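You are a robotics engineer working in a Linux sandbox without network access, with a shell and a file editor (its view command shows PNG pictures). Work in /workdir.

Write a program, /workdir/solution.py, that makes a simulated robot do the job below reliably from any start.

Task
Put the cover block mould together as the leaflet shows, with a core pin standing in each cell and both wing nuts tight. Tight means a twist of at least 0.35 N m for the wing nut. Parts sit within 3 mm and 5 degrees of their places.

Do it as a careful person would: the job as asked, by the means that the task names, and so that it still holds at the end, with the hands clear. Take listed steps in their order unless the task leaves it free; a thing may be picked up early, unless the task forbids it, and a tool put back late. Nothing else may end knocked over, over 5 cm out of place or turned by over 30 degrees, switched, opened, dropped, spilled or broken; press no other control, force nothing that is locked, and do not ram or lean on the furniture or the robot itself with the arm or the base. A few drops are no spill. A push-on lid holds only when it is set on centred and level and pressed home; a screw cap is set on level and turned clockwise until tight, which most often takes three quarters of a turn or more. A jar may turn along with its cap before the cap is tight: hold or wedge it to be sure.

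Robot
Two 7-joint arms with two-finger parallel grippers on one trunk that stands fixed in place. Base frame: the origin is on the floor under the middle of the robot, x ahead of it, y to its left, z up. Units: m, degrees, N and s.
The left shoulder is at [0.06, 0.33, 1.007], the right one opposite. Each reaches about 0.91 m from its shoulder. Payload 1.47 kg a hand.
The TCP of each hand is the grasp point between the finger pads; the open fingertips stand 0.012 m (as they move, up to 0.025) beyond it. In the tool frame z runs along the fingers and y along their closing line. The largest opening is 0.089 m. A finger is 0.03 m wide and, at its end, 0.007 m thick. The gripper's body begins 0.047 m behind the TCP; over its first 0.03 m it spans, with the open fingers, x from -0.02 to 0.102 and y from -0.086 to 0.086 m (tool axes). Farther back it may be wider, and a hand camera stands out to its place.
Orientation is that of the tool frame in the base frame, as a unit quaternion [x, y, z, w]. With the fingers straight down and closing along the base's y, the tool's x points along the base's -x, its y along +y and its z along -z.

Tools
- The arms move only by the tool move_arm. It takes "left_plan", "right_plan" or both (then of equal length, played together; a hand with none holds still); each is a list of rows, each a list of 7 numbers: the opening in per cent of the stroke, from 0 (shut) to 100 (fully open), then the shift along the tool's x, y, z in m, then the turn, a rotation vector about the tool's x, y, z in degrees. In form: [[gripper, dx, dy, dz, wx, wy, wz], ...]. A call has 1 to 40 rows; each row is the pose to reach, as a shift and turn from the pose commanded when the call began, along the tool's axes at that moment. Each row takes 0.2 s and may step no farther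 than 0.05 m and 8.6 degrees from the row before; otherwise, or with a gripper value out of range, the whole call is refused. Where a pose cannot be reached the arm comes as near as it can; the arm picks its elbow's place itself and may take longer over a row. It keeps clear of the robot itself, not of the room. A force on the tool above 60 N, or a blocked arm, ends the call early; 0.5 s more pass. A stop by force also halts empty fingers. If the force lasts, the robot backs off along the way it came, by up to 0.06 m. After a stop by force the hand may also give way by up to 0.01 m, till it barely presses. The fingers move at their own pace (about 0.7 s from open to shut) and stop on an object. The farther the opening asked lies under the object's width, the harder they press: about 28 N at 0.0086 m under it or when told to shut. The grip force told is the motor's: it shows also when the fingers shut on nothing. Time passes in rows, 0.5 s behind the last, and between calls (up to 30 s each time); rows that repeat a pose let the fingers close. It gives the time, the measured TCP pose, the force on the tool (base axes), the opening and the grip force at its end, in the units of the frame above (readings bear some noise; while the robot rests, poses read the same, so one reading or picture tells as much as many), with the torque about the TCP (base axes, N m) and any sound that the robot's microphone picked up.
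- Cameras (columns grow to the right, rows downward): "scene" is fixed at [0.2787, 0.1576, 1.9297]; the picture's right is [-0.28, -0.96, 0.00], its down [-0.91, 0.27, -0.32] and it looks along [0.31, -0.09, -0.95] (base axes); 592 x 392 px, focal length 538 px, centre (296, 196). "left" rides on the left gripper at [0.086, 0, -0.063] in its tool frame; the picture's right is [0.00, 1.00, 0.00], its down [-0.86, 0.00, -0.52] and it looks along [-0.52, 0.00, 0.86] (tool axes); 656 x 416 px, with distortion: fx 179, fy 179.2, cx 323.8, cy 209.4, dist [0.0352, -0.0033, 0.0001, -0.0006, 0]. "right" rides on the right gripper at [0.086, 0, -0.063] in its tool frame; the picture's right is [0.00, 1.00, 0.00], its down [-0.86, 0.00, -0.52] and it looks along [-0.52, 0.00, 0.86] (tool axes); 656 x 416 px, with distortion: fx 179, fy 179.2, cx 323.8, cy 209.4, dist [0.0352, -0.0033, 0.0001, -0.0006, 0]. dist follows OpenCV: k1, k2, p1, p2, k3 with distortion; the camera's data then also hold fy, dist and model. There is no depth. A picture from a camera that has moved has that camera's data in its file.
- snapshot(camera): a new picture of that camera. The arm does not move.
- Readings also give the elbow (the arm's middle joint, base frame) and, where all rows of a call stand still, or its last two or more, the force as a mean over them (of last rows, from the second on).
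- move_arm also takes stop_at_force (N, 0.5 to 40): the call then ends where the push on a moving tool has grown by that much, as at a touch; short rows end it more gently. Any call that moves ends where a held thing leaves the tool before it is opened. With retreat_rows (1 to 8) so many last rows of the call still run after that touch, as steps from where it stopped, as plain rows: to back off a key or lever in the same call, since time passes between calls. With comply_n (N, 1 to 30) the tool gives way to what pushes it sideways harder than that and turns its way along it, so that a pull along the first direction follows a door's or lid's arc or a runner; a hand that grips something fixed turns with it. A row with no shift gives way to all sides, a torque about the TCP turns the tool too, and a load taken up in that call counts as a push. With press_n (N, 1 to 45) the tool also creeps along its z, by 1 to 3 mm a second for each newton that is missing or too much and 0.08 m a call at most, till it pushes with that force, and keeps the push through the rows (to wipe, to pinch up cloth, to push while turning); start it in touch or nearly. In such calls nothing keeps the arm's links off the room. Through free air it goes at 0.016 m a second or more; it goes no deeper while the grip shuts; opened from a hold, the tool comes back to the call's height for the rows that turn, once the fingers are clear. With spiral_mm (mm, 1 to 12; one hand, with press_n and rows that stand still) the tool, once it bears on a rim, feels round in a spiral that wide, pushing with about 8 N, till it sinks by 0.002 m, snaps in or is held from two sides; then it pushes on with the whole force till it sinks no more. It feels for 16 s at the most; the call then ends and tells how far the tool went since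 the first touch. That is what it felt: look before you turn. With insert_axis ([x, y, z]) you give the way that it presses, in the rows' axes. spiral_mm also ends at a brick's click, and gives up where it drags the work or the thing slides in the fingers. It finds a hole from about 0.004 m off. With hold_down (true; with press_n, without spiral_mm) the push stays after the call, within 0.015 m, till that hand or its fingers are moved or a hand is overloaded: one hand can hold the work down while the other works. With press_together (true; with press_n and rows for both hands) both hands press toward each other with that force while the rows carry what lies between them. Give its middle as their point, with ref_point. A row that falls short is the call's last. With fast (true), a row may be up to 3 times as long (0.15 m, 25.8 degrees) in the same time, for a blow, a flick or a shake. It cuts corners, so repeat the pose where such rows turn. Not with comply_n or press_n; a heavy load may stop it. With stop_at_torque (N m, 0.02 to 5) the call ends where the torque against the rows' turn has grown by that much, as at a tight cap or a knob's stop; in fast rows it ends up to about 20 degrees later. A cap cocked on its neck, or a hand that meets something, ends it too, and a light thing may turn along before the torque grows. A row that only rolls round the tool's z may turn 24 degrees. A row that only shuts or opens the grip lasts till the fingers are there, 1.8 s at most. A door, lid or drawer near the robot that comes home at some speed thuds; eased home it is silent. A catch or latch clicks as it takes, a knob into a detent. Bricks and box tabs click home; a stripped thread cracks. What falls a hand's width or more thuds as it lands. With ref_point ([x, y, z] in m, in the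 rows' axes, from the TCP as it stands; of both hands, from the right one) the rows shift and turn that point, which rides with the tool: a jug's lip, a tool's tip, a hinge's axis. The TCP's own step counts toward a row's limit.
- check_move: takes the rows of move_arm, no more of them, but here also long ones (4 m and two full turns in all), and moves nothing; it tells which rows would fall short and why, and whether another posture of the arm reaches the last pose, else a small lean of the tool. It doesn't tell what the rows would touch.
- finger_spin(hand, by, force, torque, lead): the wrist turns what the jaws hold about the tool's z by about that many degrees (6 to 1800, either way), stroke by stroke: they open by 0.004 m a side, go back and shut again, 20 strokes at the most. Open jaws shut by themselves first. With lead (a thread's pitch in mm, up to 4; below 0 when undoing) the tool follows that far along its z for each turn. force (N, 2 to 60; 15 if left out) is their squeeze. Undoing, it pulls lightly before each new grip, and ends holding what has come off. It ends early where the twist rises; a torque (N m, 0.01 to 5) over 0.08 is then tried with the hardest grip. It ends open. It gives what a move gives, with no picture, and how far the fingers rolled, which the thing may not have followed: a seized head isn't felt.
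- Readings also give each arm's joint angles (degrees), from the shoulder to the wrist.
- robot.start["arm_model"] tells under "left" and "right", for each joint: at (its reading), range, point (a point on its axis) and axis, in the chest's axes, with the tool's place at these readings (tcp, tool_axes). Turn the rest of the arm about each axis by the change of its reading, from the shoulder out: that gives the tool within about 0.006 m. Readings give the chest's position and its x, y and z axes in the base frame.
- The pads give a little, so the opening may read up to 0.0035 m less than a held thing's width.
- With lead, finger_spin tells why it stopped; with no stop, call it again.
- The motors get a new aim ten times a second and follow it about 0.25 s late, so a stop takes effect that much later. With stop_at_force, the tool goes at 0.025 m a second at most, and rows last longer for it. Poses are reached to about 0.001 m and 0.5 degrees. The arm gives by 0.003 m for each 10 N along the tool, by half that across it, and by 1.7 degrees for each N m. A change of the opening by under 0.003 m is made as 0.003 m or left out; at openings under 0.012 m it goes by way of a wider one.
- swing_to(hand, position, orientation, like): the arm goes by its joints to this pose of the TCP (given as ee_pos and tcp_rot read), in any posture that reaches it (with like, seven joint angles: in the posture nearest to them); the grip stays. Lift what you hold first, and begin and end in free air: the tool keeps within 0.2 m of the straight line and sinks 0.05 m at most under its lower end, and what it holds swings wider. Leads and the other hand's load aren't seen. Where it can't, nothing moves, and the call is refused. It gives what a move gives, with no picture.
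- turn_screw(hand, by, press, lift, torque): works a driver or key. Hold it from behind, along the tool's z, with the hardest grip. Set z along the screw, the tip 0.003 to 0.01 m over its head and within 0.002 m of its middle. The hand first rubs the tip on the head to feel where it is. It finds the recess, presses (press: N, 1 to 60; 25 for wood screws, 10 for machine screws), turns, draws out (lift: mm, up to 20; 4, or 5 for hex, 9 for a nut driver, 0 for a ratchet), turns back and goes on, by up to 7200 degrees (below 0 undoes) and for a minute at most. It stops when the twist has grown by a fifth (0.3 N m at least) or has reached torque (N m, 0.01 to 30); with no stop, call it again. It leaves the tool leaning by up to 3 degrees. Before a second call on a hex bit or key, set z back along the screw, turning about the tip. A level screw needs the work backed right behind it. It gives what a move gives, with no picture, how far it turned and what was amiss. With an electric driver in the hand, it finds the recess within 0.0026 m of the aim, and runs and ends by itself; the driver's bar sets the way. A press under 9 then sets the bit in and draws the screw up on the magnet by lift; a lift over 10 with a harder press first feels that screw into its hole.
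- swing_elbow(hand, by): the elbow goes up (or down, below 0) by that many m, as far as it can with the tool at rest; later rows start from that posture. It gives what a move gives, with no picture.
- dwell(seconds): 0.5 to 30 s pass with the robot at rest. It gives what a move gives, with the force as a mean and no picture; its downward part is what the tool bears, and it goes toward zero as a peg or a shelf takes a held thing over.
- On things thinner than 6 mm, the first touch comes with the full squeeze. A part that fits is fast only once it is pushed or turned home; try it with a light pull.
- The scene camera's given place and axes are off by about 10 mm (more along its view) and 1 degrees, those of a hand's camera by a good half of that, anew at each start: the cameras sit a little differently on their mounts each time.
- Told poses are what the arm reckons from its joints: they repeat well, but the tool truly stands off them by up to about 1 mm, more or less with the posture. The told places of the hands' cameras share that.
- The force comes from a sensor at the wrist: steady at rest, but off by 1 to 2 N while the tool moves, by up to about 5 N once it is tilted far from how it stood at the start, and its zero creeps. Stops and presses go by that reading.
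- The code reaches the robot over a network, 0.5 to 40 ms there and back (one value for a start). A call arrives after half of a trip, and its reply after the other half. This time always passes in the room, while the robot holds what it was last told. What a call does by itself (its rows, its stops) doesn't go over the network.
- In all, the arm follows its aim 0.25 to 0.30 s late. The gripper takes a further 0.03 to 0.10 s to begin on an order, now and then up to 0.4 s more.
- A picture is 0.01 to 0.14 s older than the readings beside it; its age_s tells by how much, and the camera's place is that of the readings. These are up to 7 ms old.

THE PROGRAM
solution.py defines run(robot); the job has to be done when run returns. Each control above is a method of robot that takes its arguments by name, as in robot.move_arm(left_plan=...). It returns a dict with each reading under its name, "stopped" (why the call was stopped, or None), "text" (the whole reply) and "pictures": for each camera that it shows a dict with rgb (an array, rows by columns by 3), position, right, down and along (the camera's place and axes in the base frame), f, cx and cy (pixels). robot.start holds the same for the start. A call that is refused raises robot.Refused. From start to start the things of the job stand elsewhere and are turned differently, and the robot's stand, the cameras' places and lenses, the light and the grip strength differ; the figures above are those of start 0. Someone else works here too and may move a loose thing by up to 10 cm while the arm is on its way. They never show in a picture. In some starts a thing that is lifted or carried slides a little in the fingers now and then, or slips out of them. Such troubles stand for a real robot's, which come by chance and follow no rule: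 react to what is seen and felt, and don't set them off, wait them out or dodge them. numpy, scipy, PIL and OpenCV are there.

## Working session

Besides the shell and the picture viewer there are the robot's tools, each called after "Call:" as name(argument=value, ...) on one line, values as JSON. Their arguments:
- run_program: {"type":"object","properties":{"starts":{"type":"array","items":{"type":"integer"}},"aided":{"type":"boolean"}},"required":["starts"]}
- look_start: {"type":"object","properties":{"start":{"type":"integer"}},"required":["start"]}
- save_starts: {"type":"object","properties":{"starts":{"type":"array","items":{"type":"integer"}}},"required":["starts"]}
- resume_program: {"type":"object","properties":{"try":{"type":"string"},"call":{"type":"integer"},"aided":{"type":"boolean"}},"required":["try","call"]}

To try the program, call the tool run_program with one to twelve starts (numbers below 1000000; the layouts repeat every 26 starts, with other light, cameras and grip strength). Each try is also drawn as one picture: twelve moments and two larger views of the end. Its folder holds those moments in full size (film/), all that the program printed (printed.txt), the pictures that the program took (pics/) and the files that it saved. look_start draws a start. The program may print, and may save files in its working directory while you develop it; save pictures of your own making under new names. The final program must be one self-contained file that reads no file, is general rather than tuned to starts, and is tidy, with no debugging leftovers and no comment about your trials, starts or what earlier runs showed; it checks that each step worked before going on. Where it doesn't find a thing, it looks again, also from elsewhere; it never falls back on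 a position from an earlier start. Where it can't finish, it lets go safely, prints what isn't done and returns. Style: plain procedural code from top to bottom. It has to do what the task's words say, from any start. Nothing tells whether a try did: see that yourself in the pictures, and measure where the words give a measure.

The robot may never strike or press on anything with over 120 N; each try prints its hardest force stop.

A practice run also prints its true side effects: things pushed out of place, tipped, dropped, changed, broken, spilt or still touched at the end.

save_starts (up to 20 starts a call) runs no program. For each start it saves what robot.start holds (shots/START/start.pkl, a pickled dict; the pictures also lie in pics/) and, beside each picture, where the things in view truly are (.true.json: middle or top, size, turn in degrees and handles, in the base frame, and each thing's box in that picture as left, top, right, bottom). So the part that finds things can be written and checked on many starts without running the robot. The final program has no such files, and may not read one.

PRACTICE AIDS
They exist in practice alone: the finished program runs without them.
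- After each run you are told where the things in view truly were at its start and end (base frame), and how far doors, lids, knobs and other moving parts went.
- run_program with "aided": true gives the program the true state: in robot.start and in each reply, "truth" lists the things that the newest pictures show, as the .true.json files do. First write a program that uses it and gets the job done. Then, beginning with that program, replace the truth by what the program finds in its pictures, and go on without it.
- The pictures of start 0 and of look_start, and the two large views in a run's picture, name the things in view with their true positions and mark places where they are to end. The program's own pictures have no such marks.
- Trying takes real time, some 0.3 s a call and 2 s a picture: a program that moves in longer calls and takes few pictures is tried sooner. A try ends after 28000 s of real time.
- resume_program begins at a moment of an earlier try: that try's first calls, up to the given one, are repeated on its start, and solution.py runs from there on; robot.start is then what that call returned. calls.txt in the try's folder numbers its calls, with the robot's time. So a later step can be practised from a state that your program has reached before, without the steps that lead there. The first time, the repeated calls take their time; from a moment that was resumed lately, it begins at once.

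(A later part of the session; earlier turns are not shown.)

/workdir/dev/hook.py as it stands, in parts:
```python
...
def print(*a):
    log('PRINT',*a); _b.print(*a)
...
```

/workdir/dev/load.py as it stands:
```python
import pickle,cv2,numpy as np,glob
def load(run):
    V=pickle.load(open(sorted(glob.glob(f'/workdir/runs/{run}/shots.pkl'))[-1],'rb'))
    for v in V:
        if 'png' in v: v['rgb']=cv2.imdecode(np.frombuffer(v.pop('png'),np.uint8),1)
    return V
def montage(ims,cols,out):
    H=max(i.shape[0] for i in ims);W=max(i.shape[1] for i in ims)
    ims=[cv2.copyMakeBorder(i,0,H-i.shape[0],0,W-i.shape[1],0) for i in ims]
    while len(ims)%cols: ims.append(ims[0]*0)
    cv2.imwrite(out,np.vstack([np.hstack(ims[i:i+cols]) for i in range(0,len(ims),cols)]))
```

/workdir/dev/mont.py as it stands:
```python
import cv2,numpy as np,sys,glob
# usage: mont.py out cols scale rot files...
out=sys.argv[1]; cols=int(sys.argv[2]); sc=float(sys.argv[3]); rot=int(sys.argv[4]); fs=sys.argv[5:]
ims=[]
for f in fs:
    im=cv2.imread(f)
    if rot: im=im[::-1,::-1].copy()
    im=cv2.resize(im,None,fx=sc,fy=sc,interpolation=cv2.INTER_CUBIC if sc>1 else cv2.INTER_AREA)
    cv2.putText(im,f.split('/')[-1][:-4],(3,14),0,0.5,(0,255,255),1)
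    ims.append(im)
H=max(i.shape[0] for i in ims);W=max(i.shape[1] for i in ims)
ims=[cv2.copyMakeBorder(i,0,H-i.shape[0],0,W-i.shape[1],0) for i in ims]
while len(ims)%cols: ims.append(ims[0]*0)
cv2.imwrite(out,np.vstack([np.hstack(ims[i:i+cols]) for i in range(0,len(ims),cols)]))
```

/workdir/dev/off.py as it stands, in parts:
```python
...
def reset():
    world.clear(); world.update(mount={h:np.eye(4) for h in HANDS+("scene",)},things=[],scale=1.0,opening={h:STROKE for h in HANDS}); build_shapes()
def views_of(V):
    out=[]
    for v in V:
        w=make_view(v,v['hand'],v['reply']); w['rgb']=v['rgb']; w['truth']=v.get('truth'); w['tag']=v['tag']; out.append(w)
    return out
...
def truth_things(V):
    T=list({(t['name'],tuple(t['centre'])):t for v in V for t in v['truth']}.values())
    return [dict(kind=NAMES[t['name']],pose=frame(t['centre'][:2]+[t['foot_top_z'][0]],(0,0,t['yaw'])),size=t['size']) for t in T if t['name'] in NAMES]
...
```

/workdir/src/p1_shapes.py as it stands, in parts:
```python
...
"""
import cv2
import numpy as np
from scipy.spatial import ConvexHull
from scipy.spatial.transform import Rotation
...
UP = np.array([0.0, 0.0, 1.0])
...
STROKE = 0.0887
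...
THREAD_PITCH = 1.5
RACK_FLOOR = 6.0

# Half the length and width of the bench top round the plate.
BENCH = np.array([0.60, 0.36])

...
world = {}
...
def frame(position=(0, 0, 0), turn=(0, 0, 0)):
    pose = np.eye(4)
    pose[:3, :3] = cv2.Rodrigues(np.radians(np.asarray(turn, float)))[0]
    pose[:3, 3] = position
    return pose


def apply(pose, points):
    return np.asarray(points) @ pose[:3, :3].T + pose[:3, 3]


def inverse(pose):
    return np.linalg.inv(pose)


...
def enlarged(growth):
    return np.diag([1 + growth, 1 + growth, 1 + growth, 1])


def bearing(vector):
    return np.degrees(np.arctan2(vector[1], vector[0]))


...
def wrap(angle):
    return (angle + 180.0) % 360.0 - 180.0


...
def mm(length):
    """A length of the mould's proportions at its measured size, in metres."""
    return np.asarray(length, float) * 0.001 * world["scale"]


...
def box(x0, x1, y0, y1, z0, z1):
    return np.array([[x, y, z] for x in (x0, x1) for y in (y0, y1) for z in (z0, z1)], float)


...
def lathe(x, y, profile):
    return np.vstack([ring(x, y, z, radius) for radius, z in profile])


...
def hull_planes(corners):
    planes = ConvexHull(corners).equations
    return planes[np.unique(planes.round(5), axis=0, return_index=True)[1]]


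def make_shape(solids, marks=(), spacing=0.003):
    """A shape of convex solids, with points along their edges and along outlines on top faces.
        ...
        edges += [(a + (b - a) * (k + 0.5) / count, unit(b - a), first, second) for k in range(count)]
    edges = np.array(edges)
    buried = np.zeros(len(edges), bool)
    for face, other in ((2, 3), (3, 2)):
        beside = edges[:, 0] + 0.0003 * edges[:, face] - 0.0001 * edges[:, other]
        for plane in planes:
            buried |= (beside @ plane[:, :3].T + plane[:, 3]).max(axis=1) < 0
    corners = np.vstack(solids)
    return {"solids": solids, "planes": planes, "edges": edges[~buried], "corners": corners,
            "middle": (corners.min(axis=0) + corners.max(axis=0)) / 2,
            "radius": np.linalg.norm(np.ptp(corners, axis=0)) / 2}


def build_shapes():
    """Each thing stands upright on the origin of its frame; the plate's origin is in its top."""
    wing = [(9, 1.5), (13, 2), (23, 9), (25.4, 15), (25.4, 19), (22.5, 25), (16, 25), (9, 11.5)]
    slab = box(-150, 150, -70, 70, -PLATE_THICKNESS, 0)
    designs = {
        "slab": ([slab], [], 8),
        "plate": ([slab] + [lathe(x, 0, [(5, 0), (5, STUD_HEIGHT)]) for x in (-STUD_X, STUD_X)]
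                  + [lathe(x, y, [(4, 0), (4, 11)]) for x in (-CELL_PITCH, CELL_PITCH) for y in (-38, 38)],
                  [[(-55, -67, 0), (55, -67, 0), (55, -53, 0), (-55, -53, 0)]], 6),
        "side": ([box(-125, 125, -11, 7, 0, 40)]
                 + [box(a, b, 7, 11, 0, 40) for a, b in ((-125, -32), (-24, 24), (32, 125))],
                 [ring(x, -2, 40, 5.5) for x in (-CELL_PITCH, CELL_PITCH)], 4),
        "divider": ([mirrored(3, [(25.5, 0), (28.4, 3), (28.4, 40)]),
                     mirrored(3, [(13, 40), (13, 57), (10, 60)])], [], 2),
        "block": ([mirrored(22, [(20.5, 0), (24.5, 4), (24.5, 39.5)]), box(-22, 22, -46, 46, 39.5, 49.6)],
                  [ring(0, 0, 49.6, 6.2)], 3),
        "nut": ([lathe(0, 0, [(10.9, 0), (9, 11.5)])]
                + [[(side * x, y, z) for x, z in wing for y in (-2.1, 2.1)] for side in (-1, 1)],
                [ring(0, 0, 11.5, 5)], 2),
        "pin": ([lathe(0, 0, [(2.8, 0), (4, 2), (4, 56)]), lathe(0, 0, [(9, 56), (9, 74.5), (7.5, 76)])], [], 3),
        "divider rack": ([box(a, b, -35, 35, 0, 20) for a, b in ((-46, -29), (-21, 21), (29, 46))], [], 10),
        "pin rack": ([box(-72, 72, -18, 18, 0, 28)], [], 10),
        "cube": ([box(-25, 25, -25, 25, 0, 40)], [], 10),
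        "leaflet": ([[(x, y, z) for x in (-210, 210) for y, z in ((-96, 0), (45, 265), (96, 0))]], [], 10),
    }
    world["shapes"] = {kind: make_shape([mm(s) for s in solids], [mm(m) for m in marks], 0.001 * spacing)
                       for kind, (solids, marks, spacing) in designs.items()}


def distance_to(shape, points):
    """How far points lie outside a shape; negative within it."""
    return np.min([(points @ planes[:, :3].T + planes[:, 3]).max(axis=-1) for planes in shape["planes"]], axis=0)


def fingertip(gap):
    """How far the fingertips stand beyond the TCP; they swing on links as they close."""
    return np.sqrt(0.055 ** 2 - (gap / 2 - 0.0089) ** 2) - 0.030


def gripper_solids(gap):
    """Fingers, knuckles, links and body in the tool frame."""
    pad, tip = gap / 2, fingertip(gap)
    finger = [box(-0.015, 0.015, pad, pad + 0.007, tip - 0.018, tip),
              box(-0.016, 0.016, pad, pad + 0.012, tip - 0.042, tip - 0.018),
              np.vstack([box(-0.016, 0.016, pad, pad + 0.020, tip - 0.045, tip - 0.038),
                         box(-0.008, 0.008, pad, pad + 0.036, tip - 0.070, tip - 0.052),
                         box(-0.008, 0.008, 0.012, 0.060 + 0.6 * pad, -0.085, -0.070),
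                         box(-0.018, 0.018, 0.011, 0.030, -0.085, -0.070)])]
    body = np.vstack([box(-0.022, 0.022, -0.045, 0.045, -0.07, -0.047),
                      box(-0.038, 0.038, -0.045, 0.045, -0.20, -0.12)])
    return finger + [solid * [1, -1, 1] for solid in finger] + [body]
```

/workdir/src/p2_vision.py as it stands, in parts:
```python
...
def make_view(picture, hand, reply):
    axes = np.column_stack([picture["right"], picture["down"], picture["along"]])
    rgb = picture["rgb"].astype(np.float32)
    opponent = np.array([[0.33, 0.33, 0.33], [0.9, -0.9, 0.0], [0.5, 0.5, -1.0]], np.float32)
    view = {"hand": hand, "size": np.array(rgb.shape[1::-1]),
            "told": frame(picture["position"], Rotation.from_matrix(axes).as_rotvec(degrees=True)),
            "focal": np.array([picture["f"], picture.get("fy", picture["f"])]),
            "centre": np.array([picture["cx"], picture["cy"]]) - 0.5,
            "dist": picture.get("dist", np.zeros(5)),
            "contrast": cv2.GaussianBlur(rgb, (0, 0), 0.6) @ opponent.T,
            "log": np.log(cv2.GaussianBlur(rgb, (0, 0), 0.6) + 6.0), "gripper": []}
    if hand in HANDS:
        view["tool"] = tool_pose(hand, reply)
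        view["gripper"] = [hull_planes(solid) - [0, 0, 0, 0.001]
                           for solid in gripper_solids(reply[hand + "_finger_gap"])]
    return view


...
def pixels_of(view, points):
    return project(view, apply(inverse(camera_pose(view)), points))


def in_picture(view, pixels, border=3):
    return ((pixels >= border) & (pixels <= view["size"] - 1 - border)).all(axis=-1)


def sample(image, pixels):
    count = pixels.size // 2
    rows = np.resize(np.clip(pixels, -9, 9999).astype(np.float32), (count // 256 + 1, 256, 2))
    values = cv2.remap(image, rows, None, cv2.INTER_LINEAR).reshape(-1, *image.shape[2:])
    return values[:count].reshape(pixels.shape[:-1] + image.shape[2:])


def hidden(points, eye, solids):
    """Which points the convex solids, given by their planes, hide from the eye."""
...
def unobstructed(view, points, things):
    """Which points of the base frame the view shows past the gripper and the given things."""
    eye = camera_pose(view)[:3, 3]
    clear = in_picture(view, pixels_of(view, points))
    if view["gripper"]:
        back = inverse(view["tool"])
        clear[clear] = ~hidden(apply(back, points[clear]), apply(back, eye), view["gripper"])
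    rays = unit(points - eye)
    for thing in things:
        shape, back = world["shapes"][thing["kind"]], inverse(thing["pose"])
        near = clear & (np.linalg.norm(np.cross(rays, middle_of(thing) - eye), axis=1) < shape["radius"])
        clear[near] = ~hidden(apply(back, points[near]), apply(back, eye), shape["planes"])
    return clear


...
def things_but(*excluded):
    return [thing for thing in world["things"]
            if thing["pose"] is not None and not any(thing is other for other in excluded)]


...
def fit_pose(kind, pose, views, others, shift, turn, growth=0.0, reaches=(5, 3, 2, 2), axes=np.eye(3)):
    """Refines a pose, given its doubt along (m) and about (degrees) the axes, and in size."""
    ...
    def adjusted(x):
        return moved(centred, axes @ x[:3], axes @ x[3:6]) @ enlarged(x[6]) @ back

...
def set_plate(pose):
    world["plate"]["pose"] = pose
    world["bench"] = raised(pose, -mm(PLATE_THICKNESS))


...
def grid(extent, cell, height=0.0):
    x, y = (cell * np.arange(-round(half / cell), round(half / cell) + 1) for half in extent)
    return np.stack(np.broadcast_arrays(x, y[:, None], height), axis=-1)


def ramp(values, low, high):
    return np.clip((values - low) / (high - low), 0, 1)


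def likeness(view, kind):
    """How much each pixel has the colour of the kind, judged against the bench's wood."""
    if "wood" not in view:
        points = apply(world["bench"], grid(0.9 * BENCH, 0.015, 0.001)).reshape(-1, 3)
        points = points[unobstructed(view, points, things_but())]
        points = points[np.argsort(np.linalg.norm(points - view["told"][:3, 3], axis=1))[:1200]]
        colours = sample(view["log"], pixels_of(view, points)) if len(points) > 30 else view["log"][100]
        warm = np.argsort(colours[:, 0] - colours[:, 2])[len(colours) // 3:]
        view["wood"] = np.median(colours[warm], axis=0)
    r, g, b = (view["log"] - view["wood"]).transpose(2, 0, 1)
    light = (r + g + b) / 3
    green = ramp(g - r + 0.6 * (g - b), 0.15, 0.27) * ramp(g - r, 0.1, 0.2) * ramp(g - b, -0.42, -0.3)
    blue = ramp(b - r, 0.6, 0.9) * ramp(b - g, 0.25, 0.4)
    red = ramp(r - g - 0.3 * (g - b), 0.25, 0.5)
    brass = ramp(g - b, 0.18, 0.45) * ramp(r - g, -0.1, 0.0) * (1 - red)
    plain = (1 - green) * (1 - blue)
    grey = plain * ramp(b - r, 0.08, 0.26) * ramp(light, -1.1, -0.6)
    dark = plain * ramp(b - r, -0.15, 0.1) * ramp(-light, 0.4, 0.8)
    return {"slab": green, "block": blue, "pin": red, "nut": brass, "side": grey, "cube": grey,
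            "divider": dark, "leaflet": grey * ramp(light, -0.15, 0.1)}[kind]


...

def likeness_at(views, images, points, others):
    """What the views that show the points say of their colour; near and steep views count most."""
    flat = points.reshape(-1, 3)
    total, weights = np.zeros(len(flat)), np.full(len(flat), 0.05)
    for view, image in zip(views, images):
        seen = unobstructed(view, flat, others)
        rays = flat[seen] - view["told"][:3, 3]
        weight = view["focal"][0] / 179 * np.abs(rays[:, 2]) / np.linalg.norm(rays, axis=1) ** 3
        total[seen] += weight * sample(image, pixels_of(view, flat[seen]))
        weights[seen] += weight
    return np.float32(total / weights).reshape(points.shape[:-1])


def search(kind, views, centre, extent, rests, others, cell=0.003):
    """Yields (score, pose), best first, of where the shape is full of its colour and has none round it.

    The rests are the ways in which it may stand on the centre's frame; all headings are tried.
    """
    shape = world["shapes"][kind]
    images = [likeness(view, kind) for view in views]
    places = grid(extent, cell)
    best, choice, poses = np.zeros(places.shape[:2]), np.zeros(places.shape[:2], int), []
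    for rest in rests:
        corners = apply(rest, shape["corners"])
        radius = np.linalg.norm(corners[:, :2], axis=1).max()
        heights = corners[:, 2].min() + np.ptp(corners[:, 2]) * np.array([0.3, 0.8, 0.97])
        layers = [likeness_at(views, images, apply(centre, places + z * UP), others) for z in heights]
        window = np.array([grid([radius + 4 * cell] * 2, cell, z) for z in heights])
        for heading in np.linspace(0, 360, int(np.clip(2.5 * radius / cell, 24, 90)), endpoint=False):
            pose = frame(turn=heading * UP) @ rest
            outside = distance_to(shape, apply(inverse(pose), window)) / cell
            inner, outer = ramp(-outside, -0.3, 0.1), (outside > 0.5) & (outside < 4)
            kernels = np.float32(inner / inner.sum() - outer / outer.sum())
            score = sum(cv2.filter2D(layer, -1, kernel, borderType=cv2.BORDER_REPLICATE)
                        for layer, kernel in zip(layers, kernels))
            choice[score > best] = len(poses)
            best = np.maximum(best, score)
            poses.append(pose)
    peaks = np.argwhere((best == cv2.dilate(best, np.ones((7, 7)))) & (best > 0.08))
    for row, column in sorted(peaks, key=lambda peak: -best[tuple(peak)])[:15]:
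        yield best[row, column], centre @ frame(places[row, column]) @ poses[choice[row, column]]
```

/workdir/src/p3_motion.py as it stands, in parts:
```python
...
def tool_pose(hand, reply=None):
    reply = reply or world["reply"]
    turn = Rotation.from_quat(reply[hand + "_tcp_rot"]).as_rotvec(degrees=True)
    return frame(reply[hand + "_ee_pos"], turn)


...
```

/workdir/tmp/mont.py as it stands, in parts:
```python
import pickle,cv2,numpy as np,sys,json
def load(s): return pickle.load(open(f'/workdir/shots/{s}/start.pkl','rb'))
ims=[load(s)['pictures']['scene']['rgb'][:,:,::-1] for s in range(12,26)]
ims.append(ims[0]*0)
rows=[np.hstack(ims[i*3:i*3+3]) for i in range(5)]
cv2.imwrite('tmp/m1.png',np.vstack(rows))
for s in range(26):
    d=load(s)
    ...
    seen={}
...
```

```bash
cd /workdir && python3 - <<'E'
s=open('src/p2_vision.py').read()
s=s.replace("@ enlarged(x[6]) @ back","@ back @ enlarged(x[6])")
s=s.replace("def search(kind, views, centre, extent, rests, others, cell=0.003):","def search(kind, views, centre, extent, rests, others, cell=0.003, sweep=180):")
s=s.replace("for heading in np.linspace(0, 360, int(np.clip(2.5 * radius / cell, 24, 90)), endpoint=False):","for heading in np.arange(-sweep, sweep, np.clip(round(140 * cell / radius), 4, 15)):")
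s=s.replace("all headings are tried.","headings up to sweep are tried.")
s=s.replace('''def likeness_at(''','''def colour_only(view, kind):
    """The view with nothing in it but the kind's colour, and without print or other fine detail."""
    image = cv2.morphologyEx(likeness(view, kind), cv2.MORPH_CLOSE, np.ones((5, 5)))
    return dict(view, contrast=cv2.merge([60 * cv2.GaussianBlur(image, (0, 0), 1.0)] * 3))


def likeness_at(''')
open('src/p2_vision.py','w').write(s)
E
cat > tmp/t8.py <<'E'
exec(open('/workdir/dev/off.py').read())
CAL=pickle.load(open('tmp/cal2.pkl','rb'))
def err(kind,p,T):
    t=min([t for t in T if t['kind']==kind],key=lambda t:np.linalg.norm((t['pose']-p)[:3,3]))
    a=wrap(bearing(p[:3,0])-bearing(t['pose'][:3,0])); a={'pin':0,'cube':wrap(4*a)/4}.get(kind,wrap(2*a)/2)
    return f"{np.linalg.norm((t['pose']-p)[:2,3])*1000:.1f}/{a:.0f}"
ims=[]
for r,c in list(CAL.items())[int(sys.argv[1])::2]:
    reset(); V=load(r); W=views_of(V); T=truth_things(V); world.update(mount=c['mount'],scale=c['scale']); build_shapes()
    world['plate']=dict(kind='plate',pose=None); world['things']=[world['plate']]; set_plate(c['plate']); t=time.time()
    C=W[3:9]+W[14:20]
    sc,p=next(search('leaflet',W[:3]+C,world['bench']@frame((0,.26,0)),(.35,.14),[np.eye(4)],things_but(),0.008,28))
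    L,sl=fit_pose('leaflet',p,[colour_only(v,'leaflet') for v in W[:2]+C],things_but(),(.03,.03,0),(0,0,5),.05,(20,14,10,6,4))
    L2,sl=fit_pose('leaflet',L,W[3:],things_but(),(.03,.03,0),(0,0,5),.05,(4,3,2))
    print(r[4:],'leaf',round(sc,2),err('leaflet',p,T),err('leaflet',L,T),err('leaflet',L2,T),round(sl,2))
    world['things'].append(dict(kind='leaflet',pose=L2))
    for kind,n,z in (('block',2,0),('pin',3,6),('divider',2,6),('side',2,0),('nut',2,0),('cube',3,0)):
        o=[]; k=0; t=time.time()
        for sc,p in search(kind,W[3:],world['bench'],BENCH,[frame(mm([0,0,z]))],world['things'][:2],0.004 if kind in('side','block','cube') else 0.003):
            th=dict(kind=kind,pose=p); P=apply(p,world['shapes'][kind]['edges'][:,0])
            if min(np.percentile(distance_to(world['shapes'][x['kind']],apply(inverse(x['pose']),P)),10) for x in world['things'])<0.001: continue
            q,su=fit_pose(kind,p,W[3:],things_but(),(.004,.004,0),(0,0,0 if kind=='pin' else 6),0,(4,3,2,1.5))
            o.append(f"[{sc:.2f} {su:.2f} {err(kind,p,T)}>{err(kind,q,T)}]"); k+=1
            if k>n: break
            world['things'].append(dict(kind=kind,pose=q))
        print('  ',kind,*o,round(time.time()-t,1))
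    P=apply(world['bench'],grid((.8,.5),.002)); im=np.dstack([likeness_at(W[3:],[np.float32(w['rgb'][:,:,k]) for w in W[3:]],P,[]) for k in (2,1,0)]) if len(ims)<1 else None
    if im is not None: ims.append(np.uint8(im[::-1]))
montage(ims,1,f'tmp/o{sys.argv[1]}.png')
E
export OMP_NUM_THREADS=1; python3 tmp/t8.py 0 > tmp/o0.txt 2>&1 & python3 tmp/t8.py 1 > tmp/o1.txt 2>&1; wait; cat tmp/o0.txt tmp/o1.txt | sort -k1,1 -s; python3 dev/mont.py tmp/a.png 2 1 0 tmp/o0.png tmp/o1.png
```

```text
   block [0.67 0.86 2.6/0>0.5/-0] [0.64 0.89 2.6/-3>0.8/0] 4.8
   block [0.73 0.85 2.0/1>0.8/0] [0.72 0.91 2.4/-4>0.7/0] 4.8
   block [0.75 0.84 2.5/2>1.3/-0] [0.67 0.83 1.7/3>1.2/-0] 5.1
   block [0.76 0.77 1.2/1>1.2/0] [0.67 0.73 4.1/-2>1.7/-0] 4.9
   block [0.72 0.78 3.1/-4>0.5/0] [0.67 0.74 2.7/-6>0.7/-0] 4.7
   block [0.76 0.78 0.8/-0>0.7/0] [0.64 0.67 1.4/4>0.3/0] [0.09 0.22 128.6/36>131.7/37] 5.1
   block [0.75 0.78 2.9/-0>1.4/0] [0.64 0.71 1.5/4>2.0/-1] [0.11 0.11 110.1/-84>110.4/-86] 5.3
   block [0.79 0.90 1.6/-1>0.5/0] [0.70 0.86 3.0/2>0.4/-0] [0.09 0.19 114.3/-89>114.9/90] 4.9
   block [0.65 0.91 2.2/1>0.5/0] [0.58 0.92 2.7/-0>0.1/-1] 5.1
   block [0.72 0.91 2.5/1>0.9/-0] [0.69 0.93 2.4/-1>0.9/0] 4.7
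   block [0.76 0.84 2.3/2>0.3/-1] [0.68 0.68 1.7/1>0.3/-0] 4.5
   block [0.69 0.88 1.6/1>1.7/-0] [0.67 0.83 1.7/3>1.2/0] 4.5
   block [0.73 0.89 1.4/-1>0.7/-0] [0.69 0.92 1.1/5>0.6/0] [0.13 0.11 91.9/-55>92.2/-52] 5.4
   block [0.69 0.76 2.6/1>1.1/0] [0.63 0.75 1.4/-4>0.7/-0] 5.3
   block [0.74 0.72 1.7/-2>0.5/0] [0.70 0.80 4.0/0>1.4/-0] 5.6
   cube [0.47 0.24 19.9/14>17.4/11] [0.45 0.29 751.7/-8>750.9/-9] [0.38 0.20 886.8/-8>886.7/-6] [0.36 0.56 9.4/7>2.2/1] 4.8
   cube [0.53 0.59 7.2/14>1.7/9] [0.49 0.84 1.1/-8>1.4/1] [0.35 0.40 11.7/-31>7.5/-29] [0.30 0.15 469.1/14>470.0/15] 4.9
   cube [0.51 0.35 12.0/14>9.0/12] [0.46 0.17 627.1/-8>626.8/-8] [0.43 0.40 7.0/-8>6.2/-6] [0.38 0.18 444.9/14>445.5/16] 5.4
   cube [0.50 0.49 14.5/-1>9.4/-4] [0.41 0.30 637.7/-23>635.2/-22] [0.40 0.65 6.3/7>2.1/0] 5.3
   cube [0.43 0.50 4.1/-8>1.5/-2] [0.42 0.35 13.1/14>15.5/13] [0.33 0.28 12.4/-16>12.0/-15] [0.24 0.13 357.0/14>355.3/13] 5.2
   cube [0.47 0.54 12.6/-1>5.2/-2] [0.38 0.53 4.5/7>0.8/3] [0.37 0.29 295.4/-23>296.2/-21] [0.33 0.36 633.4/7>631.7/6] 5.5
   cube [0.48 0.62 3.0/-0>2.5/0] [0.46 0.12 354.9/15>356.6/20] [0.44 0.59 1.5/8>2.1/2] [0.42 0.20 636.2/15>637.2/16] 5.2
   cube [0.47 0.43 639.0/14>640.7/8] [0.47 0.37 17.2/-1>16.4/-1] [0.44 0.30 540.0/-1>539.6/3] [0.37 0.30 8.2/37>7.1/35] 4.9
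   cube [0.49 0.23 798.8/7>796.3/9] [0.46 0.84 13.9/-1>2.4/-1] [0.43 0.78 3.4/7>2.4/-0] [0.38 0.17 886.0/7>888.9/6] 4.9
   cube [0.45 0.42 16.6/14>13.9/15] [0.38 0.22 353.9/29>355.2/24] [0.36 0.45 8.2/-8>3.2/1] [0.35 0.12 457.5/29>456.7/30] 4.9
   cube [0.54 0.66 9.2/-1>0.7/-0] [0.49 0.66 4.2/7>0.5/1] [0.38 0.09 324.6/-1>325.8/-2] [0.36 0.14 386.6/29>386.7/31] 5.0
   cube [0.43 0.30 466.7/-23>461.8/-26] [0.41 0.25 20.4/14>18.4/13] 5.1
   cube [0.51 0.41 12.2/14>8.8/13] [0.41 0.37 3.8/-8>3.5/-2] [0.38 0.30 889.8/-8>888.5/-8] [0.37 0.21 135.8/-8>136.6/-6] 5.8
   cube [0.40 0.70 4.2/7>1.3/0] [0.32 0.27 329.4/-23>331.4/-23] [0.30 0.28 726.8/7>730.9/13] [0.24 0.24 493.3/-1>493.4/-5] 5.9
   cube [0.54 0.60 8.1/14>3.0/7] [0.46 0.12 536.4/14>537.1/13] [0.46 0.65 3.8/-8>0.8/-1] [0.40 0.13 635.7/14>637.4/12] 5.4
   divider [0.43 0.60 0.6/0>0.5/0] [0.41 0.40 436.0/15>433.6/14] [0.37 0.37 355.6/75>356.4/71] 7.9
   divider [0.46 0.25 409.9/28>412.5/34] [0.42 0.62 0.6/2>0.8/0] [0.40 0.68 1.1/-10>0.7/0] 8.8
   divider [0.53 0.45 340.4/2>335.0/1] [0.41 0.60 1.5/-0>0.9/0] [0.40 0.34 319.9/-80>322.6/-83] 9.0
   divider [0.46 0.62 1.8/-0>0.7/-0] [0.37 0.62 1.3/-0>1.3/1] [0.31 0.33 351.7/75>352.1/74] 8.7
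   divider [0.46 0.53 0.5/0>0.4/-1] [0.45 0.60 1.6/0>0.5/1] [0.44 0.26 395.5/15>399.1/24] 8.8
   divider [0.47 0.54 1.4/-0>1.0/-1] [0.38 0.53 2.1/-0>2.0/-0] [0.37 0.39 441.1/15>448.0/15] 8.2
   divider [0.37 0.42 404.2/76>403.4/67] [0.37 0.57 1.6/1>0.2/1] [0.29 0.26 324.9/-44>323.1/-39] 9.1
   divider [0.49 0.64 1.2/-0>0.2/0] [0.40 0.71 1.2/-0>0.4/-0] [0.37 0.34 317.6/-0>315.2/-1] 7.9
   divider [0.43 0.58 0.9/-0>0.6/0] [0.42 0.61 0.8/-0>0.6/-0] [0.28 0.36 337.0/-10>343.1/-5] 10.1
   divider [0.45 0.62 2.4/-0>1.2/0] [0.41 0.68 1.3/-0>0.8/-1] [0.36 0.43 392.5/-0>389.2/-0] 8.7
   divider [0.46 0.57 0.8/0>0.6/0] [0.43 0.66 1.1/0>0.8/0] [0.40 0.31 410.5/30>411.4/31] 7.9
   divider [0.47 0.58 0.4/0>0.3/-0] [0.40 0.71 2.1/0>0.6/1] [0.37 0.55 354.5/75>356.3/77] 8.2
   divider [0.45 0.62 0.8/0>0.9/0] [0.38 0.68 1.5/-10>0.2/-0] [0.38 0.22 229.7/58>228.9/60] 9.8
   divider [0.40 0.56 1.3/0>1.0/0] [0.40 0.20 387.4/15>384.3/25] [0.40 0.62 1.3/0>1.2/0] 8.5
   divider [0.45 0.54 0.6/0>0.7/1] [0.35 0.63 1.7/16>0.6/2] [0.32 0.48 295.7/0>308.1/1] 9.9
   nut [0.42 0.72 0.1/3>0.8/1] [0.33 0.74 2.4/-9>1.6/-1] 9.6
   nut [0.58 0.75 0.5/4>0.5/-1] [0.58 0.81 0.5/-1>0.4/0] [0.15 0.30 196.0/34>195.7/43] 8.9
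   nut [0.63 0.76 2.9/1>1.9/1] [0.58 0.78 1.0/-2>1.8/-1] 10.1
   nut [0.43 0.72 1.6/13>0.8/2] [0.32 0.76 0.8/15>1.2/1] 10.1
   nut [0.59 0.76 1.3/-5>0.5/-0] [0.58 0.71 1.4/3>0.2/-0] [0.09 0.35 211.8/-57>214.8/-60] 10.0
   nut [0.55 0.79 1.2/7>0.5/1] [0.52 0.76 2.0/3>0.9/-1] 9.8
   nut [0.51 0.70 0.5/1>0.7/0] [0.42 0.68 1.2/5>1.4/1] 9.5
   nut [0.53 0.79 0.2/-2>0.3/0] [0.47 0.74 3.0/14>0.3/-1] [0.15 0.25 29.6/-46>28.2/-48] 8.9
   nut [0.33 0.74 0.7/6>1.0/-0] [0.29 0.68 1.1/11>1.0/-0] 9.5
   nut [0.60 0.74 2.1/5>1.1/-0] [0.55 0.81 1.3/-6>1.3/1] [0.13 0.24 30.9/54>31.0/60] 8.6
   nut [0.60 0.74 2.6/-11>1.0/-1] [0.56 0.71 2.4/3>0.8/-0] 9.0
   nut [0.54 0.78 1.9/5>0.7/1] [0.53 0.74 2.6/5>1.4/1] 9.3
   nut [0.66 0.77 1.0/-1>0.2/-0] [0.57 0.71 1.3/-5>1.0/1] 11.5
   nut [0.60 0.82 2.3/9>2.0/0] [0.53 0.71 2.2/5>1.2/1] 10.2
   nut [0.60 0.72 0.5/5>0.4/1] [0.55 0.67 0.6/-1>1.5/0] 10.4
   pin [0.74 0.55 0.7/0>0.6/0] [0.73 0.60 1.0/0>0.1/0] [0.71 0.68 1.7/0>0.2/0] [0.38 0.05 464.7/0>465.6/0] 7.2
   pin [0.72 0.59 1.1/0>0.6/0] [0.71 0.69 0.6/0>0.4/0] [0.67 0.70 1.7/0>0.4/0] 8.7
   pin [0.70 0.58 0.4/0>2.0/0] [0.70 0.66 0.4/0>1.6/0] [0.69 0.70 0.7/0>1.1/0] [0.49 0.13 448.2/0>446.6/0] 8.4
   pin [0.71 0.63 2.1/0>0.8/0] [0.70 0.63 2.9/0>1.7/0] [0.69 0.69 3.0/0>1.5/0] [0.44 0.11 460.9/0>460.9/0] 8.8
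   pin [0.73 0.55 1.1/0>0.6/0] [0.72 0.59 1.3/0>0.3/0] [0.71 0.64 1.5/0>0.4/0] [0.32 0.13 462.2/0>460.3/0] 8.6
   pin [0.69 0.44 3.5/0>1.2/0] [0.68 0.55 3.2/0>1.7/0] [0.66 0.55 2.1/0>1.3/0] [0.52 0.15 465.3/0>466.7/0] 8.1
   pin [0.69 0.62 0.3/0>0.5/0] [0.66 0.65 2.1/0>1.5/0] [0.65 0.67 3.1/0>0.7/0] [0.40 0.32 809.4/0>807.9/0] 9.1
   pin [0.72 0.68 1.1/0>0.2/0] [0.70 0.68 1.1/0>0.8/0] [0.69 0.64 1.9/0>0.4/0] [0.35 0.17 456.8/0>460.0/0] 8.1
   pin [0.69 0.62 2.4/0>1.5/0] [0.67 0.62 2.6/0>1.2/0] [0.67 0.65 2.5/0>1.3/0] [0.22 0.32 827.4/0>824.9/0] 9.4
   pin [0.72 0.63 1.0/0>0.6/0] [0.71 0.66 1.9/0>1.4/0] [0.70 0.64 3.1/0>1.7/0] [0.38 0.39 806.0/0>804.1/0] 8.1
   pin [0.71 0.59 1.4/0>0.4/0] [0.70 0.65 1.7/0>1.1/0] [0.70 0.70 1.5/0>0.1/0] [0.18 0.33 805.3/0>805.1/0] 7.6
   pin [0.73 0.63 0.6/0>0.5/0] [0.72 0.63 0.8/0>0.8/0] [0.71 0.70 1.5/0>0.5/0] [0.35 0.36 840.4/0>838.4/0] 8.0
   pin [0.72 0.58 0.9/0>1.2/0] [0.69 0.69 2.3/0>0.4/0] [0.68 0.73 1.6/0>0.4/0] [0.49 0.16 446.5/0>446.7/0] 8.9
   pin [0.69 0.62 0.9/0>0.7/0] [0.68 0.60 0.9/0>0.6/0] [0.66 0.65 1.9/0>0.6/0] 7.9
   pin [0.71 0.59 0.8/0>0.4/0] [0.68 0.61 2.3/0>0.9/0] [0.68 0.63 1.5/0>0.7/0] [0.34 0.14 449.5/0>448.5/0] 9.5
   side [0.60 0.76 0.6/-1>1.0/-0] [0.46 0.82 3.0/2>0.7/-0] [0.33 0.19 691.6/17>689.6/17] 5.6
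   side [0.54 0.90 1.2/-1>0.2/0] [0.49 0.76 1.2/-1>1.1/0] [0.33 0.23 751.4/-5>749.5/-4] 5.8
   side [0.51 0.88 2.5/-0>1.6/0] [0.49 0.45 126.5/-2>124.4/-0] [0.32 0.19 799.1/-2>802.3/-2] 5.9
   side [0.52 0.59 0.3/1>1.7/-1] [0.47 0.69 2.8/-1>1.9/0] [0.32 0.20 695.1/9>692.6/8] 5.9
   side [0.55 0.66 1.5/-1>0.1/-0] [0.47 0.65 2.6/1>0.7/0] [0.32 0.22 736.9/-1>737.5/-0] 5.9
   side [0.55 0.80 2.3/1>0.6/0] [0.51 0.85 1.6/3>0.3/0] [0.36 0.19 806.9/-77>807.4/-79] 5.7
   side [0.65 0.76 2.6/1>0.9/-0] [0.56 0.71 3.1/-0>0.3/-0] [0.43 0.35 450.8/44>451.6/42] 5.9
   side [0.49 0.83 2.9/-1>0.5/-0] [0.49 0.89 2.9/2>0.1/-0] [0.36 0.22 756.3/-6>755.3/-6] 5.1
   side [0.51 0.85 2.7/1>0.7/-1] [0.44 0.75 1.6/-0>0.2/-0] [0.29 0.24 789.6/-32>795.1/-33] 5.6
   side [0.50 0.79 2.3/-0>0.9/-0] [0.49 0.89 0.9/-1>0.8/-0] [0.33 0.21 724.8/-11>722.9/-11] 5.2
   side [0.54 0.75 2.0/-2>0.3/0] [0.53 0.71 0.6/0>0.4/0] [0.35 0.17 760.3/-5>761.6/-4] 5.3
   side [0.55 0.72 2.1/0>1.4/0] [0.51 0.71 3.9/1>1.2/-0] [0.39 0.23 283.6/-9>283.3/-9] 5.3
   side [0.53 0.77 5.4/0>0.7/0] [0.48 0.90 2.5/1>0.2/-0] [0.32 0.21 718.2/-48>719.8/-48] 6.3
   side [0.42 0.77 4.2/0>1.3/0] [0.34 0.24 523.0/89>521.5/90] [0.34 0.33 10.8/-3>8.5/-6] 6.0
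   side [0.52 0.65 1.5/0>0.8/-0] [0.47 0.58 4.7/0>0.5/0] [0.29 0.21 719.5/0>719.3/-1] 6.5
start0 leaf 0.31 79.9/-26 50.9/-20 51.0/-20 0.25
start1 leaf 0.31 4.2/-2 4.8/-0 2.9/-0 0.64
start10 leaf 0.36 12.4/5 7.9/-0 5.6/-0 0.58
start11 leaf 0.36 5.8/2 3.2/0 2.7/0 0.67
start12 leaf 0.29 17.3/1 2.4/-0 2.1/-0 0.67
start16 leaf 0.26 14.0/3 3.8/-0 2.0/-0 0.6
start2 leaf 0.29 49.1/-11 25.8/-0 22.1/-0 0.5
start20 leaf 0.32 13.1/-1 3.1/0 2.0/0 0.65
start3 leaf 0.29 9.6/2 3.8/-0 3.5/-0 0.65
start4 leaf 0.32 111.0/-18 125.3/-26 124.2/-27 0.23
start5 leaf 0.35 251.8/3 260.7/0 259.0/-0 0.21
start6 leaf 0.18 16.9/12 22.3/11 21.7/11 0.27
start7 leaf 0.25 44.4/-2 15.1/1 11.9/1 0.49
start8 leaf 0.32 15.4/-7 4.9/-0 3.3/-0 0.59
start9 leaf 0.27 9.6/1 5.2/-0 3.5/-0 0.65
```

View /workdir/tmp/a.png

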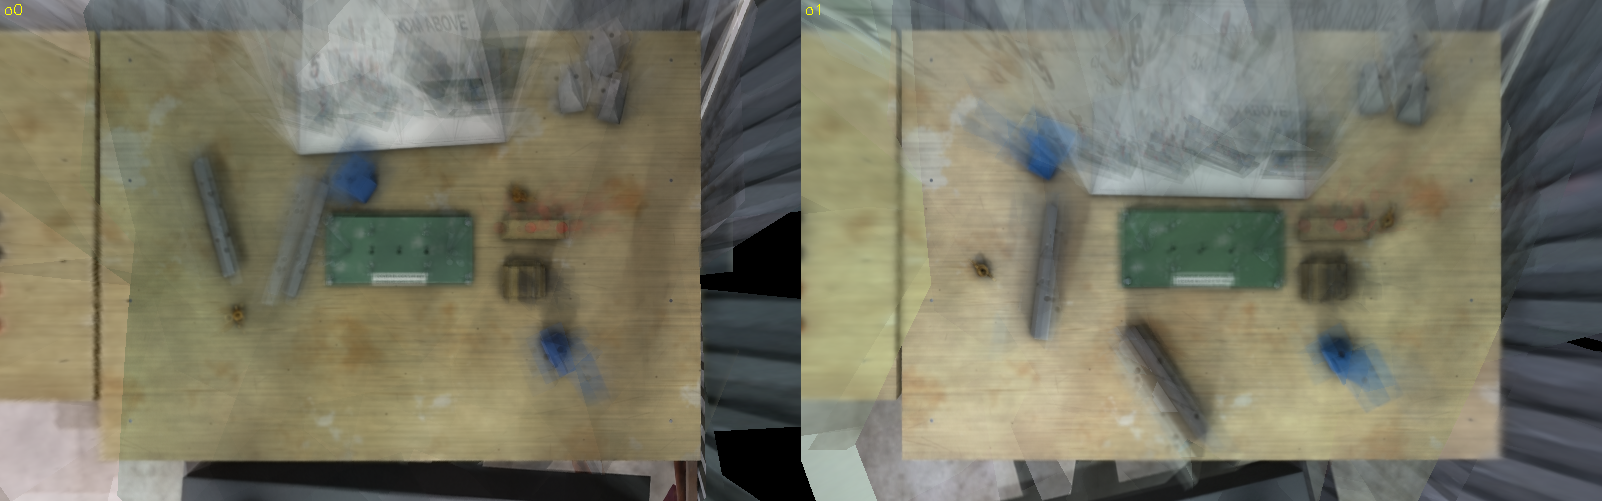

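```bash
cd /workdir && python3 - <<'E'
s=open('src/p1_shapes.py').read()
s=s.replace('''# Half the length and width of the bench top round the plate.
BENCH = np.array([0.60, 0.36])''','''# Half the length and width of the bench top round the plate. Walls stand behind it and to its right.
BENCH = np.array([0.60, 0.42])''')
s=s.replace('''        "leaflet": (''','''        "leaflet foot": ([box(-210, 210, -12, 12, 0, 4)], [], 50),
        "leaflet": (''')
s=s.replace('''                       for kind, (solids, marks, spacing) in designs.items()}
''','''                       for kind, (solids, marks, spacing) in designs.items()}
    right, back = BENCH + 0.04
    world["shapes"]["walls"] = make_shape([box(right, 1, -1, 1, 0, 1), box(-1, 1, back, 1, 0, 1)], spacing=1)
''')
a=s.index("def gripper_solids")
s=s[:a]+'''def gripper_solids(gap):
    """Fingers, knuckles, links and palm in the tool frame."""
    pad, tip = gap / 2, fingertip(gap)
    finger = [box(-0.015, 0.015, pad, pad + 0.007, tip - 0.018, tip),
              box(-0.016, 0.016, pad, pad + 0.012, tip - 0.042, tip - 0.018),
              np.vstack([box(-0.016, 0.016, pad, pad + 0.020, tip - 0.045, tip - 0.038),
                         box(-0.008, 0.008, pad, pad + 0.036, tip - 0.070, tip - 0.052),
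                         box(-0.008, 0.008, 0.012, 0.060 + 0.6 * pad, -0.085, -0.070),
                         box(-0.018, 0.018, 0.011, 0.030, -0.085, -0.070)])]
    return finger + [solid * [1, -1, 1] for solid in finger] + [box(-0.022, 0.022, -0.045, 0.045, -0.085, -0.047)]


@cache
def hand_shape(gap_mm):
    """The gripper with its body, the wrist and the camera on its stalk."""
    body = lathe(0, 0, [(0.034, -0.07), (0.045, -0.12), (0.055, -0.30)])
    camera = box(0.068, 0.104, -0.018, 0.018, -0.082, -0.045)
    stalk = np.vstack([camera, box(0.03, 0.05, -0.01, 0.01, -0.17, -0.14)])
    return make_shape(gripper_solids(0.001 * gap_mm) + [body, stalk], spacing=0.008)
'''
s=s.replace("import cv2\n","from functools import cache\n\nimport cv2\n",1).replace("from scipy.spatial import","from scipy.optimize import linear_sum_assignment\nfrom scipy.spatial import",1)
s=s.replace('''    return {"solids": solids, "planes": planes, "edges": edges[~buried], "corners": corners,
''','''    return {"solids": solids, "planes": planes, "edges": edges[~buried], "corners": corners,
            "points": np.vstack([corners, edges[:, 0]]), "half": np.ptp(corners, axis=0) / 2,
''')
s=s.replace("RACK_FLOOR = 6.0\n","RACK_FLOOR = 6.0\nBLOCK_HEIGHT = 49.6\nPIN_DEPTH = 12.0\n")
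open('src/p1_shapes.py','w').write(s)

s=open('src/p2_vision.py').read()
s=s.replace('''        view["tool"] = tool_pose(hand, reply)
        view["gripper"] = [hull_planes(solid) - [0, 0, 0, 0.001]
                           for solid in gripper_solids(reply[hand + "_finger_gap"])]
''','''        view["gripper"] = [apply(tool_pose(hand, reply), solid)
                           for solid in gripper_solids(reply[hand + "_finger_gap"])]
''')
s=s.replace('''    clear = in_picture(view, pixels_of(view, points))
    if view["gripper"]:
        back = inverse(view["tool"])
        clear[clear] = ~hidden(apply(back, points[clear]), apply(back, eye), view["gripper"])
''','''    covered = np.zeros(view["size"][::-1], np.uint8)
    for solid in view["gripper"]:
        outline = cv2.convexHull(np.int32(pixels_of(view, solid).round()))
        cv2.polylines(cv2.fillConvexPoly(covered, outline, 255), [outline], True, 255, 3)
    pixels = pixels_of(view, points)
    clear = in_picture(view, pixels) & (sample(covered, pixels) == 0)
''')
s=s.replace('''"leaflet": grey * ramp(light, -0.15, 0.1)}[kind]''','''"leaflet": grey, "leaflet foot": grey * ramp(light, -0.6, 0.2)}[kind]''')
s=s.replace('''        seen = unobstructed(view, flat, others)
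''','''        seen = np.linalg.norm(flat - view["told"][:3, 3], axis=1) < 0.004 * view["focal"][0]
        seen[seen] = unobstructed(view, flat[seen], others)
''')
s+='''

def grooves_seen(pose, views, others):
    """How plainly a side's grooves and bores show dark where this pose has them."""
    hollows = [(28, 11, z) for z in range(8, 36, 4)] + 2 * [(28, 9, 40), (56, -5, 40)]
    hollows = np.vstack([hollows, np.multiply(hollows, [-1, 1, 1])])
    points = mm([hollows, hollows + [10, 0, 0], hollows - [10, 0, 0]])
    total = 0.0
    for view in views:
        sight = apply(inverse(pose), view["told"][:3, 3]) - points[0]
        facing = np.where(hollows[:, 2] == 40, sight[:, 2], sight[:, 1]) / np.linalg.norm(sight, axis=1) ** 2
        hollow, *flanks = sample(view["log"], pixels_of(view, apply(pose, points))).mean(axis=-1)
        darker = np.clip(np.minimum(*flanks) - hollow, -0.1, 0.4) - 0.1
        total += (darker * np.maximum(facing - 0.7, 0))[unobstructed(view, apply(pose, points[0]), others)].sum()
    return total


def grooved_way_round(pose, views, others):
    return max(pose, pose @ frame(turn=180 * UP), key=lambda option: grooves_seen(option, views, others))


def clearance(shape, pose, things, enough=0.03):
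    """The least distance between a shape and the things, up to what is enough."""
    least = enough
    for thing in things:
        other = world["shapes"].get(thing["kind"]) or hand_shape(round(1000 * STROKE))
        relative = inverse(thing["pose"]) @ pose
        for a, b, between in ((shape, other, relative), (other, shape, inverse(relative))):
            if np.linalg.norm(apply(between, a["middle"]) - b["middle"]) < a["radius"] + b["radius"] + enough:
                points = apply(between, a["points"])
                points = points[(np.abs(points - b["middle"]) < b["half"] + max(least, 0)).all(axis=1)]
                least = distance_to(b, points).min(initial=least)
    return least


def detect(kind, views, centre, extent, rests, others):
    """The poses at which both colour and outline show such a thing, the most convincing first."""
    shape, found, things = world["shapes"][kind], [], []
    screens = [thing for thing in others if thing["kind"] == "leaflet"]
    for score, pose in search(kind, views, centre, extent, rests, screens):
        if clearance(shape, pose, others) > -0.007:
            pose, support = fit_pose(kind, pose, views, others, (0.004, 0.004, 0.0003), (0, 0, 6))
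            if support > 0.45 and score * support > 0.13:
                found.append((score * support, pose))
    for _, pose in sorted(found, key=lambda entry: -entry[0]):
        if clearance(shape, pose, things) > 0:
            things.append({"kind": kind, "pose": grooved_way_round(pose, views, others) if kind == "side" else pose})
    return things


def detect_leaflet(views):
    found = []
    for score, foot in search("leaflet foot", views, world["bench"] @ frame((0, 0.2, 0)), (0.35, 0.13),
                              [np.eye(4)], [], cell=0.005, sweep=32):
        pose = foot @ frame(mm((0, 84, 0)))
        for pictures, reaches in (([colour_only(view, "leaflet") for view in views], (14, 10, 6)), (views, (6, 4, 2))):
            pose, support = fit_pose("leaflet", pose, pictures, [], (0.02, 0.01, 0), (0, 0, 3), 0.05, reaches)
        found.append((score * support, {"kind": "leaflet", "pose": pose}))
    return [thing for quality, thing in sorted(found, key=lambda entry: -entry[0])[:1] if quality > 0.05]
'''
open('src/p2_vision.py','w').write(s)
E
cat > tmp/t8.py <<'E'
exec(open('/workdir/dev/off.py').read())
CAL=pickle.load(open('tmp/cal2.pkl','rb'))
def err(kind,p,T):
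    t=min([t for t in T if t['kind']==kind],key=lambda t:np.linalg.norm((t['pose']-p)[:3,3]))
    a=wrap(bearing(p[:3,0])-bearing(t['pose'][:3,0])); a={'pin':0,'cube':wrap(4*a)/4,'side':a}.get(kind,wrap(2*a)/2)
    return f"{np.linalg.norm((t['pose']-p)[:2,3])*1000:.1f}/{a:.0f}"
for r,c in list(CAL.items())[int(sys.argv[1])::2]:
    reset(); V=load(r); W=views_of(V); T=truth_things(V); world.update(mount=c['mount'],scale=c['scale']); build_shapes()
    world['plate']=dict(kind='plate',pose=None); world['things']=[world['plate']]; set_plate(c['plate']); t=time.time()
    C=W[3:9]+W[14:20]
    o=[r[4:],[err('leaflet',x['pose'],T) for x in detect_leaflet(W[:3]+C)]]
    world['things']+=detect_leaflet(W[3:]); o+=[err('leaflet',world['things'][-1]['pose'],T),round(time.time()-t)]
    for kind,n,z in (('block',2,0),('pin',3,6),('divider',2,6),('side',2,0),('nut',2,0),('cube',3,0)):
        D=detect(kind,W[3:],world['bench'],0.92*BENCH,[frame(mm([0,0,z]))],things_but())
        o+=[kind]+[err(kind,d['pose'],T) for d in D]
        if kind=='side': o+=[(round(grooves_seen(d['pose'],W[3:],things_but())),round(grooves_seen(d['pose']@frame(turn=180*UP),W[3:],things_but()))) for d in D]
        world['things']+=D[:n]
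    print(*o,round(time.time()-t),flush=True)
E
export OMP_NUM_THREADS=1; python3 tmp/t8.py 0 > tmp/o0.txt 2>&1 & python3 tmp/t8.py 1 > tmp/o1.txt 2>&1; wait; cat tmp/o0.txt tmp/o1.txt
```

```text
start0 ['5.1/0'] 5.8/1 6 block 0.9/0 0.4/0 pin 0.2/0 0.2/0 0.7/0 divider 0.5/0 0.9/0 side 0.9/-0 0.8/-0 342.9/-69 (26, -5) (31, -34) (-11, -35) nut 0.8/1 1.4/-1 cube 25
start20 ['1.9/0'] 2.0/0 4 block 0.7/0 0.7/0 pin 0.4/0 0.4/0 0.6/0 divider 0.8/0 0.9/-0 side 0.1/0 1.1/0 (31, -30) (18, -16) nut 0.4/-0 0.5/-1 cube 1.5/0 0.8/0 22
start10 ['5.9/-0'] 5.6/-0 4 block 1.2/-0 1.2/-0 pin 1.6/0 1.1/0 1.9/0 divider 0.9/0 334.5/1 1.8/-0 408.9/-4 side 1.6/0 0.2/-0 (55, -11) (50, -14) nut 1.8/1 1.6/-1 cube 21
start12 ['3.4/-0'] 2.1/-0 3 block 1.1/0 1.7/-1 pin 0.8/0 1.7/0 1.5/0 divider 0.7/0 1.2/0 side 2.0/0 1.8/-1 (28, -34) (16, -17) nut 0.7/2 1.2/0 cube 3.7/-0 2.2/0 18
start3 ['3.2/-0'] 3.5/-0 4 block 0.5/0 0.7/-0 pin 0.4/0 0.4/0 0.7/0 divider 0.3/-1 0.6/1 side 0.1/-0 0.6/0 (74, -15) (10, -19) nut 0.5/-0 0.2/-0 cube 1.7/-2 20
start5 ['6.0/-0'] 2.4/-0 3 block 0.6/-0 0.2/0 pin 1.6/0 1.1/0 divider 1.1/-1 1.9/-0 side 0.6/0 0.3/0 (22, -18) (44, -29) nut 0.4/1 0.9/-0 cube 20
start7 ['5.2/1'] 4.1/0 4 block 1.3/0 1.7/-0 pin 0.5/0 0.8/0 1.5/0 divider 0.3/1 1.6/-1 side 1.0/-0 0.3/-0 (101, -23) (23, -35) nut 0.6/0 1.2/1 cube 2.0/1 2.0/2 1.7/-1 21
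start9 ['4.1/-0'] 3.5/-0 3 block 0.6/0 0.5/-0 pin 0.2/0 0.7/0 0.5/0 divider 0.1/-0 0.7/-1 side 0.5/-0 0.1/-0 (42, -38) (26, -24) nut 0.4/0 0.3/-1 cube 20
start16 ['2.9/-0'] 2.0/-0 4 block 0.5/0 0.0/-1 pin 1.5/0 1.3/0 1.1/0 divider 0.6/-0 0.7/-0 454.0/35 side 0.7/-1 0.2/-0 (22, -18) (13, -18) nut 1.0/-0 1.1/-0 cube 2.3/-1 23
start1 ['3.2/-0'] 2.9/-0 2 block 0.9/0 0.8/-0 pin 0.6/0 1.4/0 1.8/0 divider 1.2/0 0.7/-1 side 0.8/-0 0.8/-0 (45, -37) (25, -17) nut 1.3/1 1.2/-0 cube 19
start11 ['2.8/0'] 2.7/0 7 block 0.3/-0 0.4/-0 pin 1.2/0 0.1/0 0.4/0 divider 0.6/0 1.0/0 268.6/-4 side 0.2/0 0.3/0 (45, -37) (24, -4) nut 0.9/-1 0.8/-0 cube 0.4/1 0.3/1 1.6/-0 23
start2 ['5.1/0'] 4.9/0 3 block 1.7/-0 0.9/0 pin 0.5/0 0.9/0 0.5/0 divider 0.4/0 0.5/1 side 1.4/0 1.1/-0 (12, -18) (28, -33) nut 0.8/1 1.2/1 cube 18
start4 ['4.0/-0'] 3.8/-0 3 block 0.6/0 0.7/-0 pin 0.4/0 0.3/0 1.2/0 divider 0.9/0 0.1/-0 332.1/0 side 0.6/0 0.3/-0 (43, -32) (40, -35) nut 0.0/-0 1.0/1 cube 2.1/0 20
start6 ['147.2/3'] 4.9/-0 6 block 0.6/0 0.7/-0 pin 0.5/0 0.7/0 0.6/0 divider 1.2/0 1.0/-0 side 1.3/0 (70, -11) nut 1.7/1 1.0/1 cube 1.4/0 1.3/-1 23
start8 ['3.8/-1'] 3.3/-0 4 block 1.4/-0 0.5/0 pin 0.4/0 0.8/0 0.9/0 divider 0.8/0 0.8/1 side 0.8/-0 0.5/0 (17, -18) (37, -38) nut 0.4/1 1.5/0 cube 0.8/1 0.8/-0 21
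```

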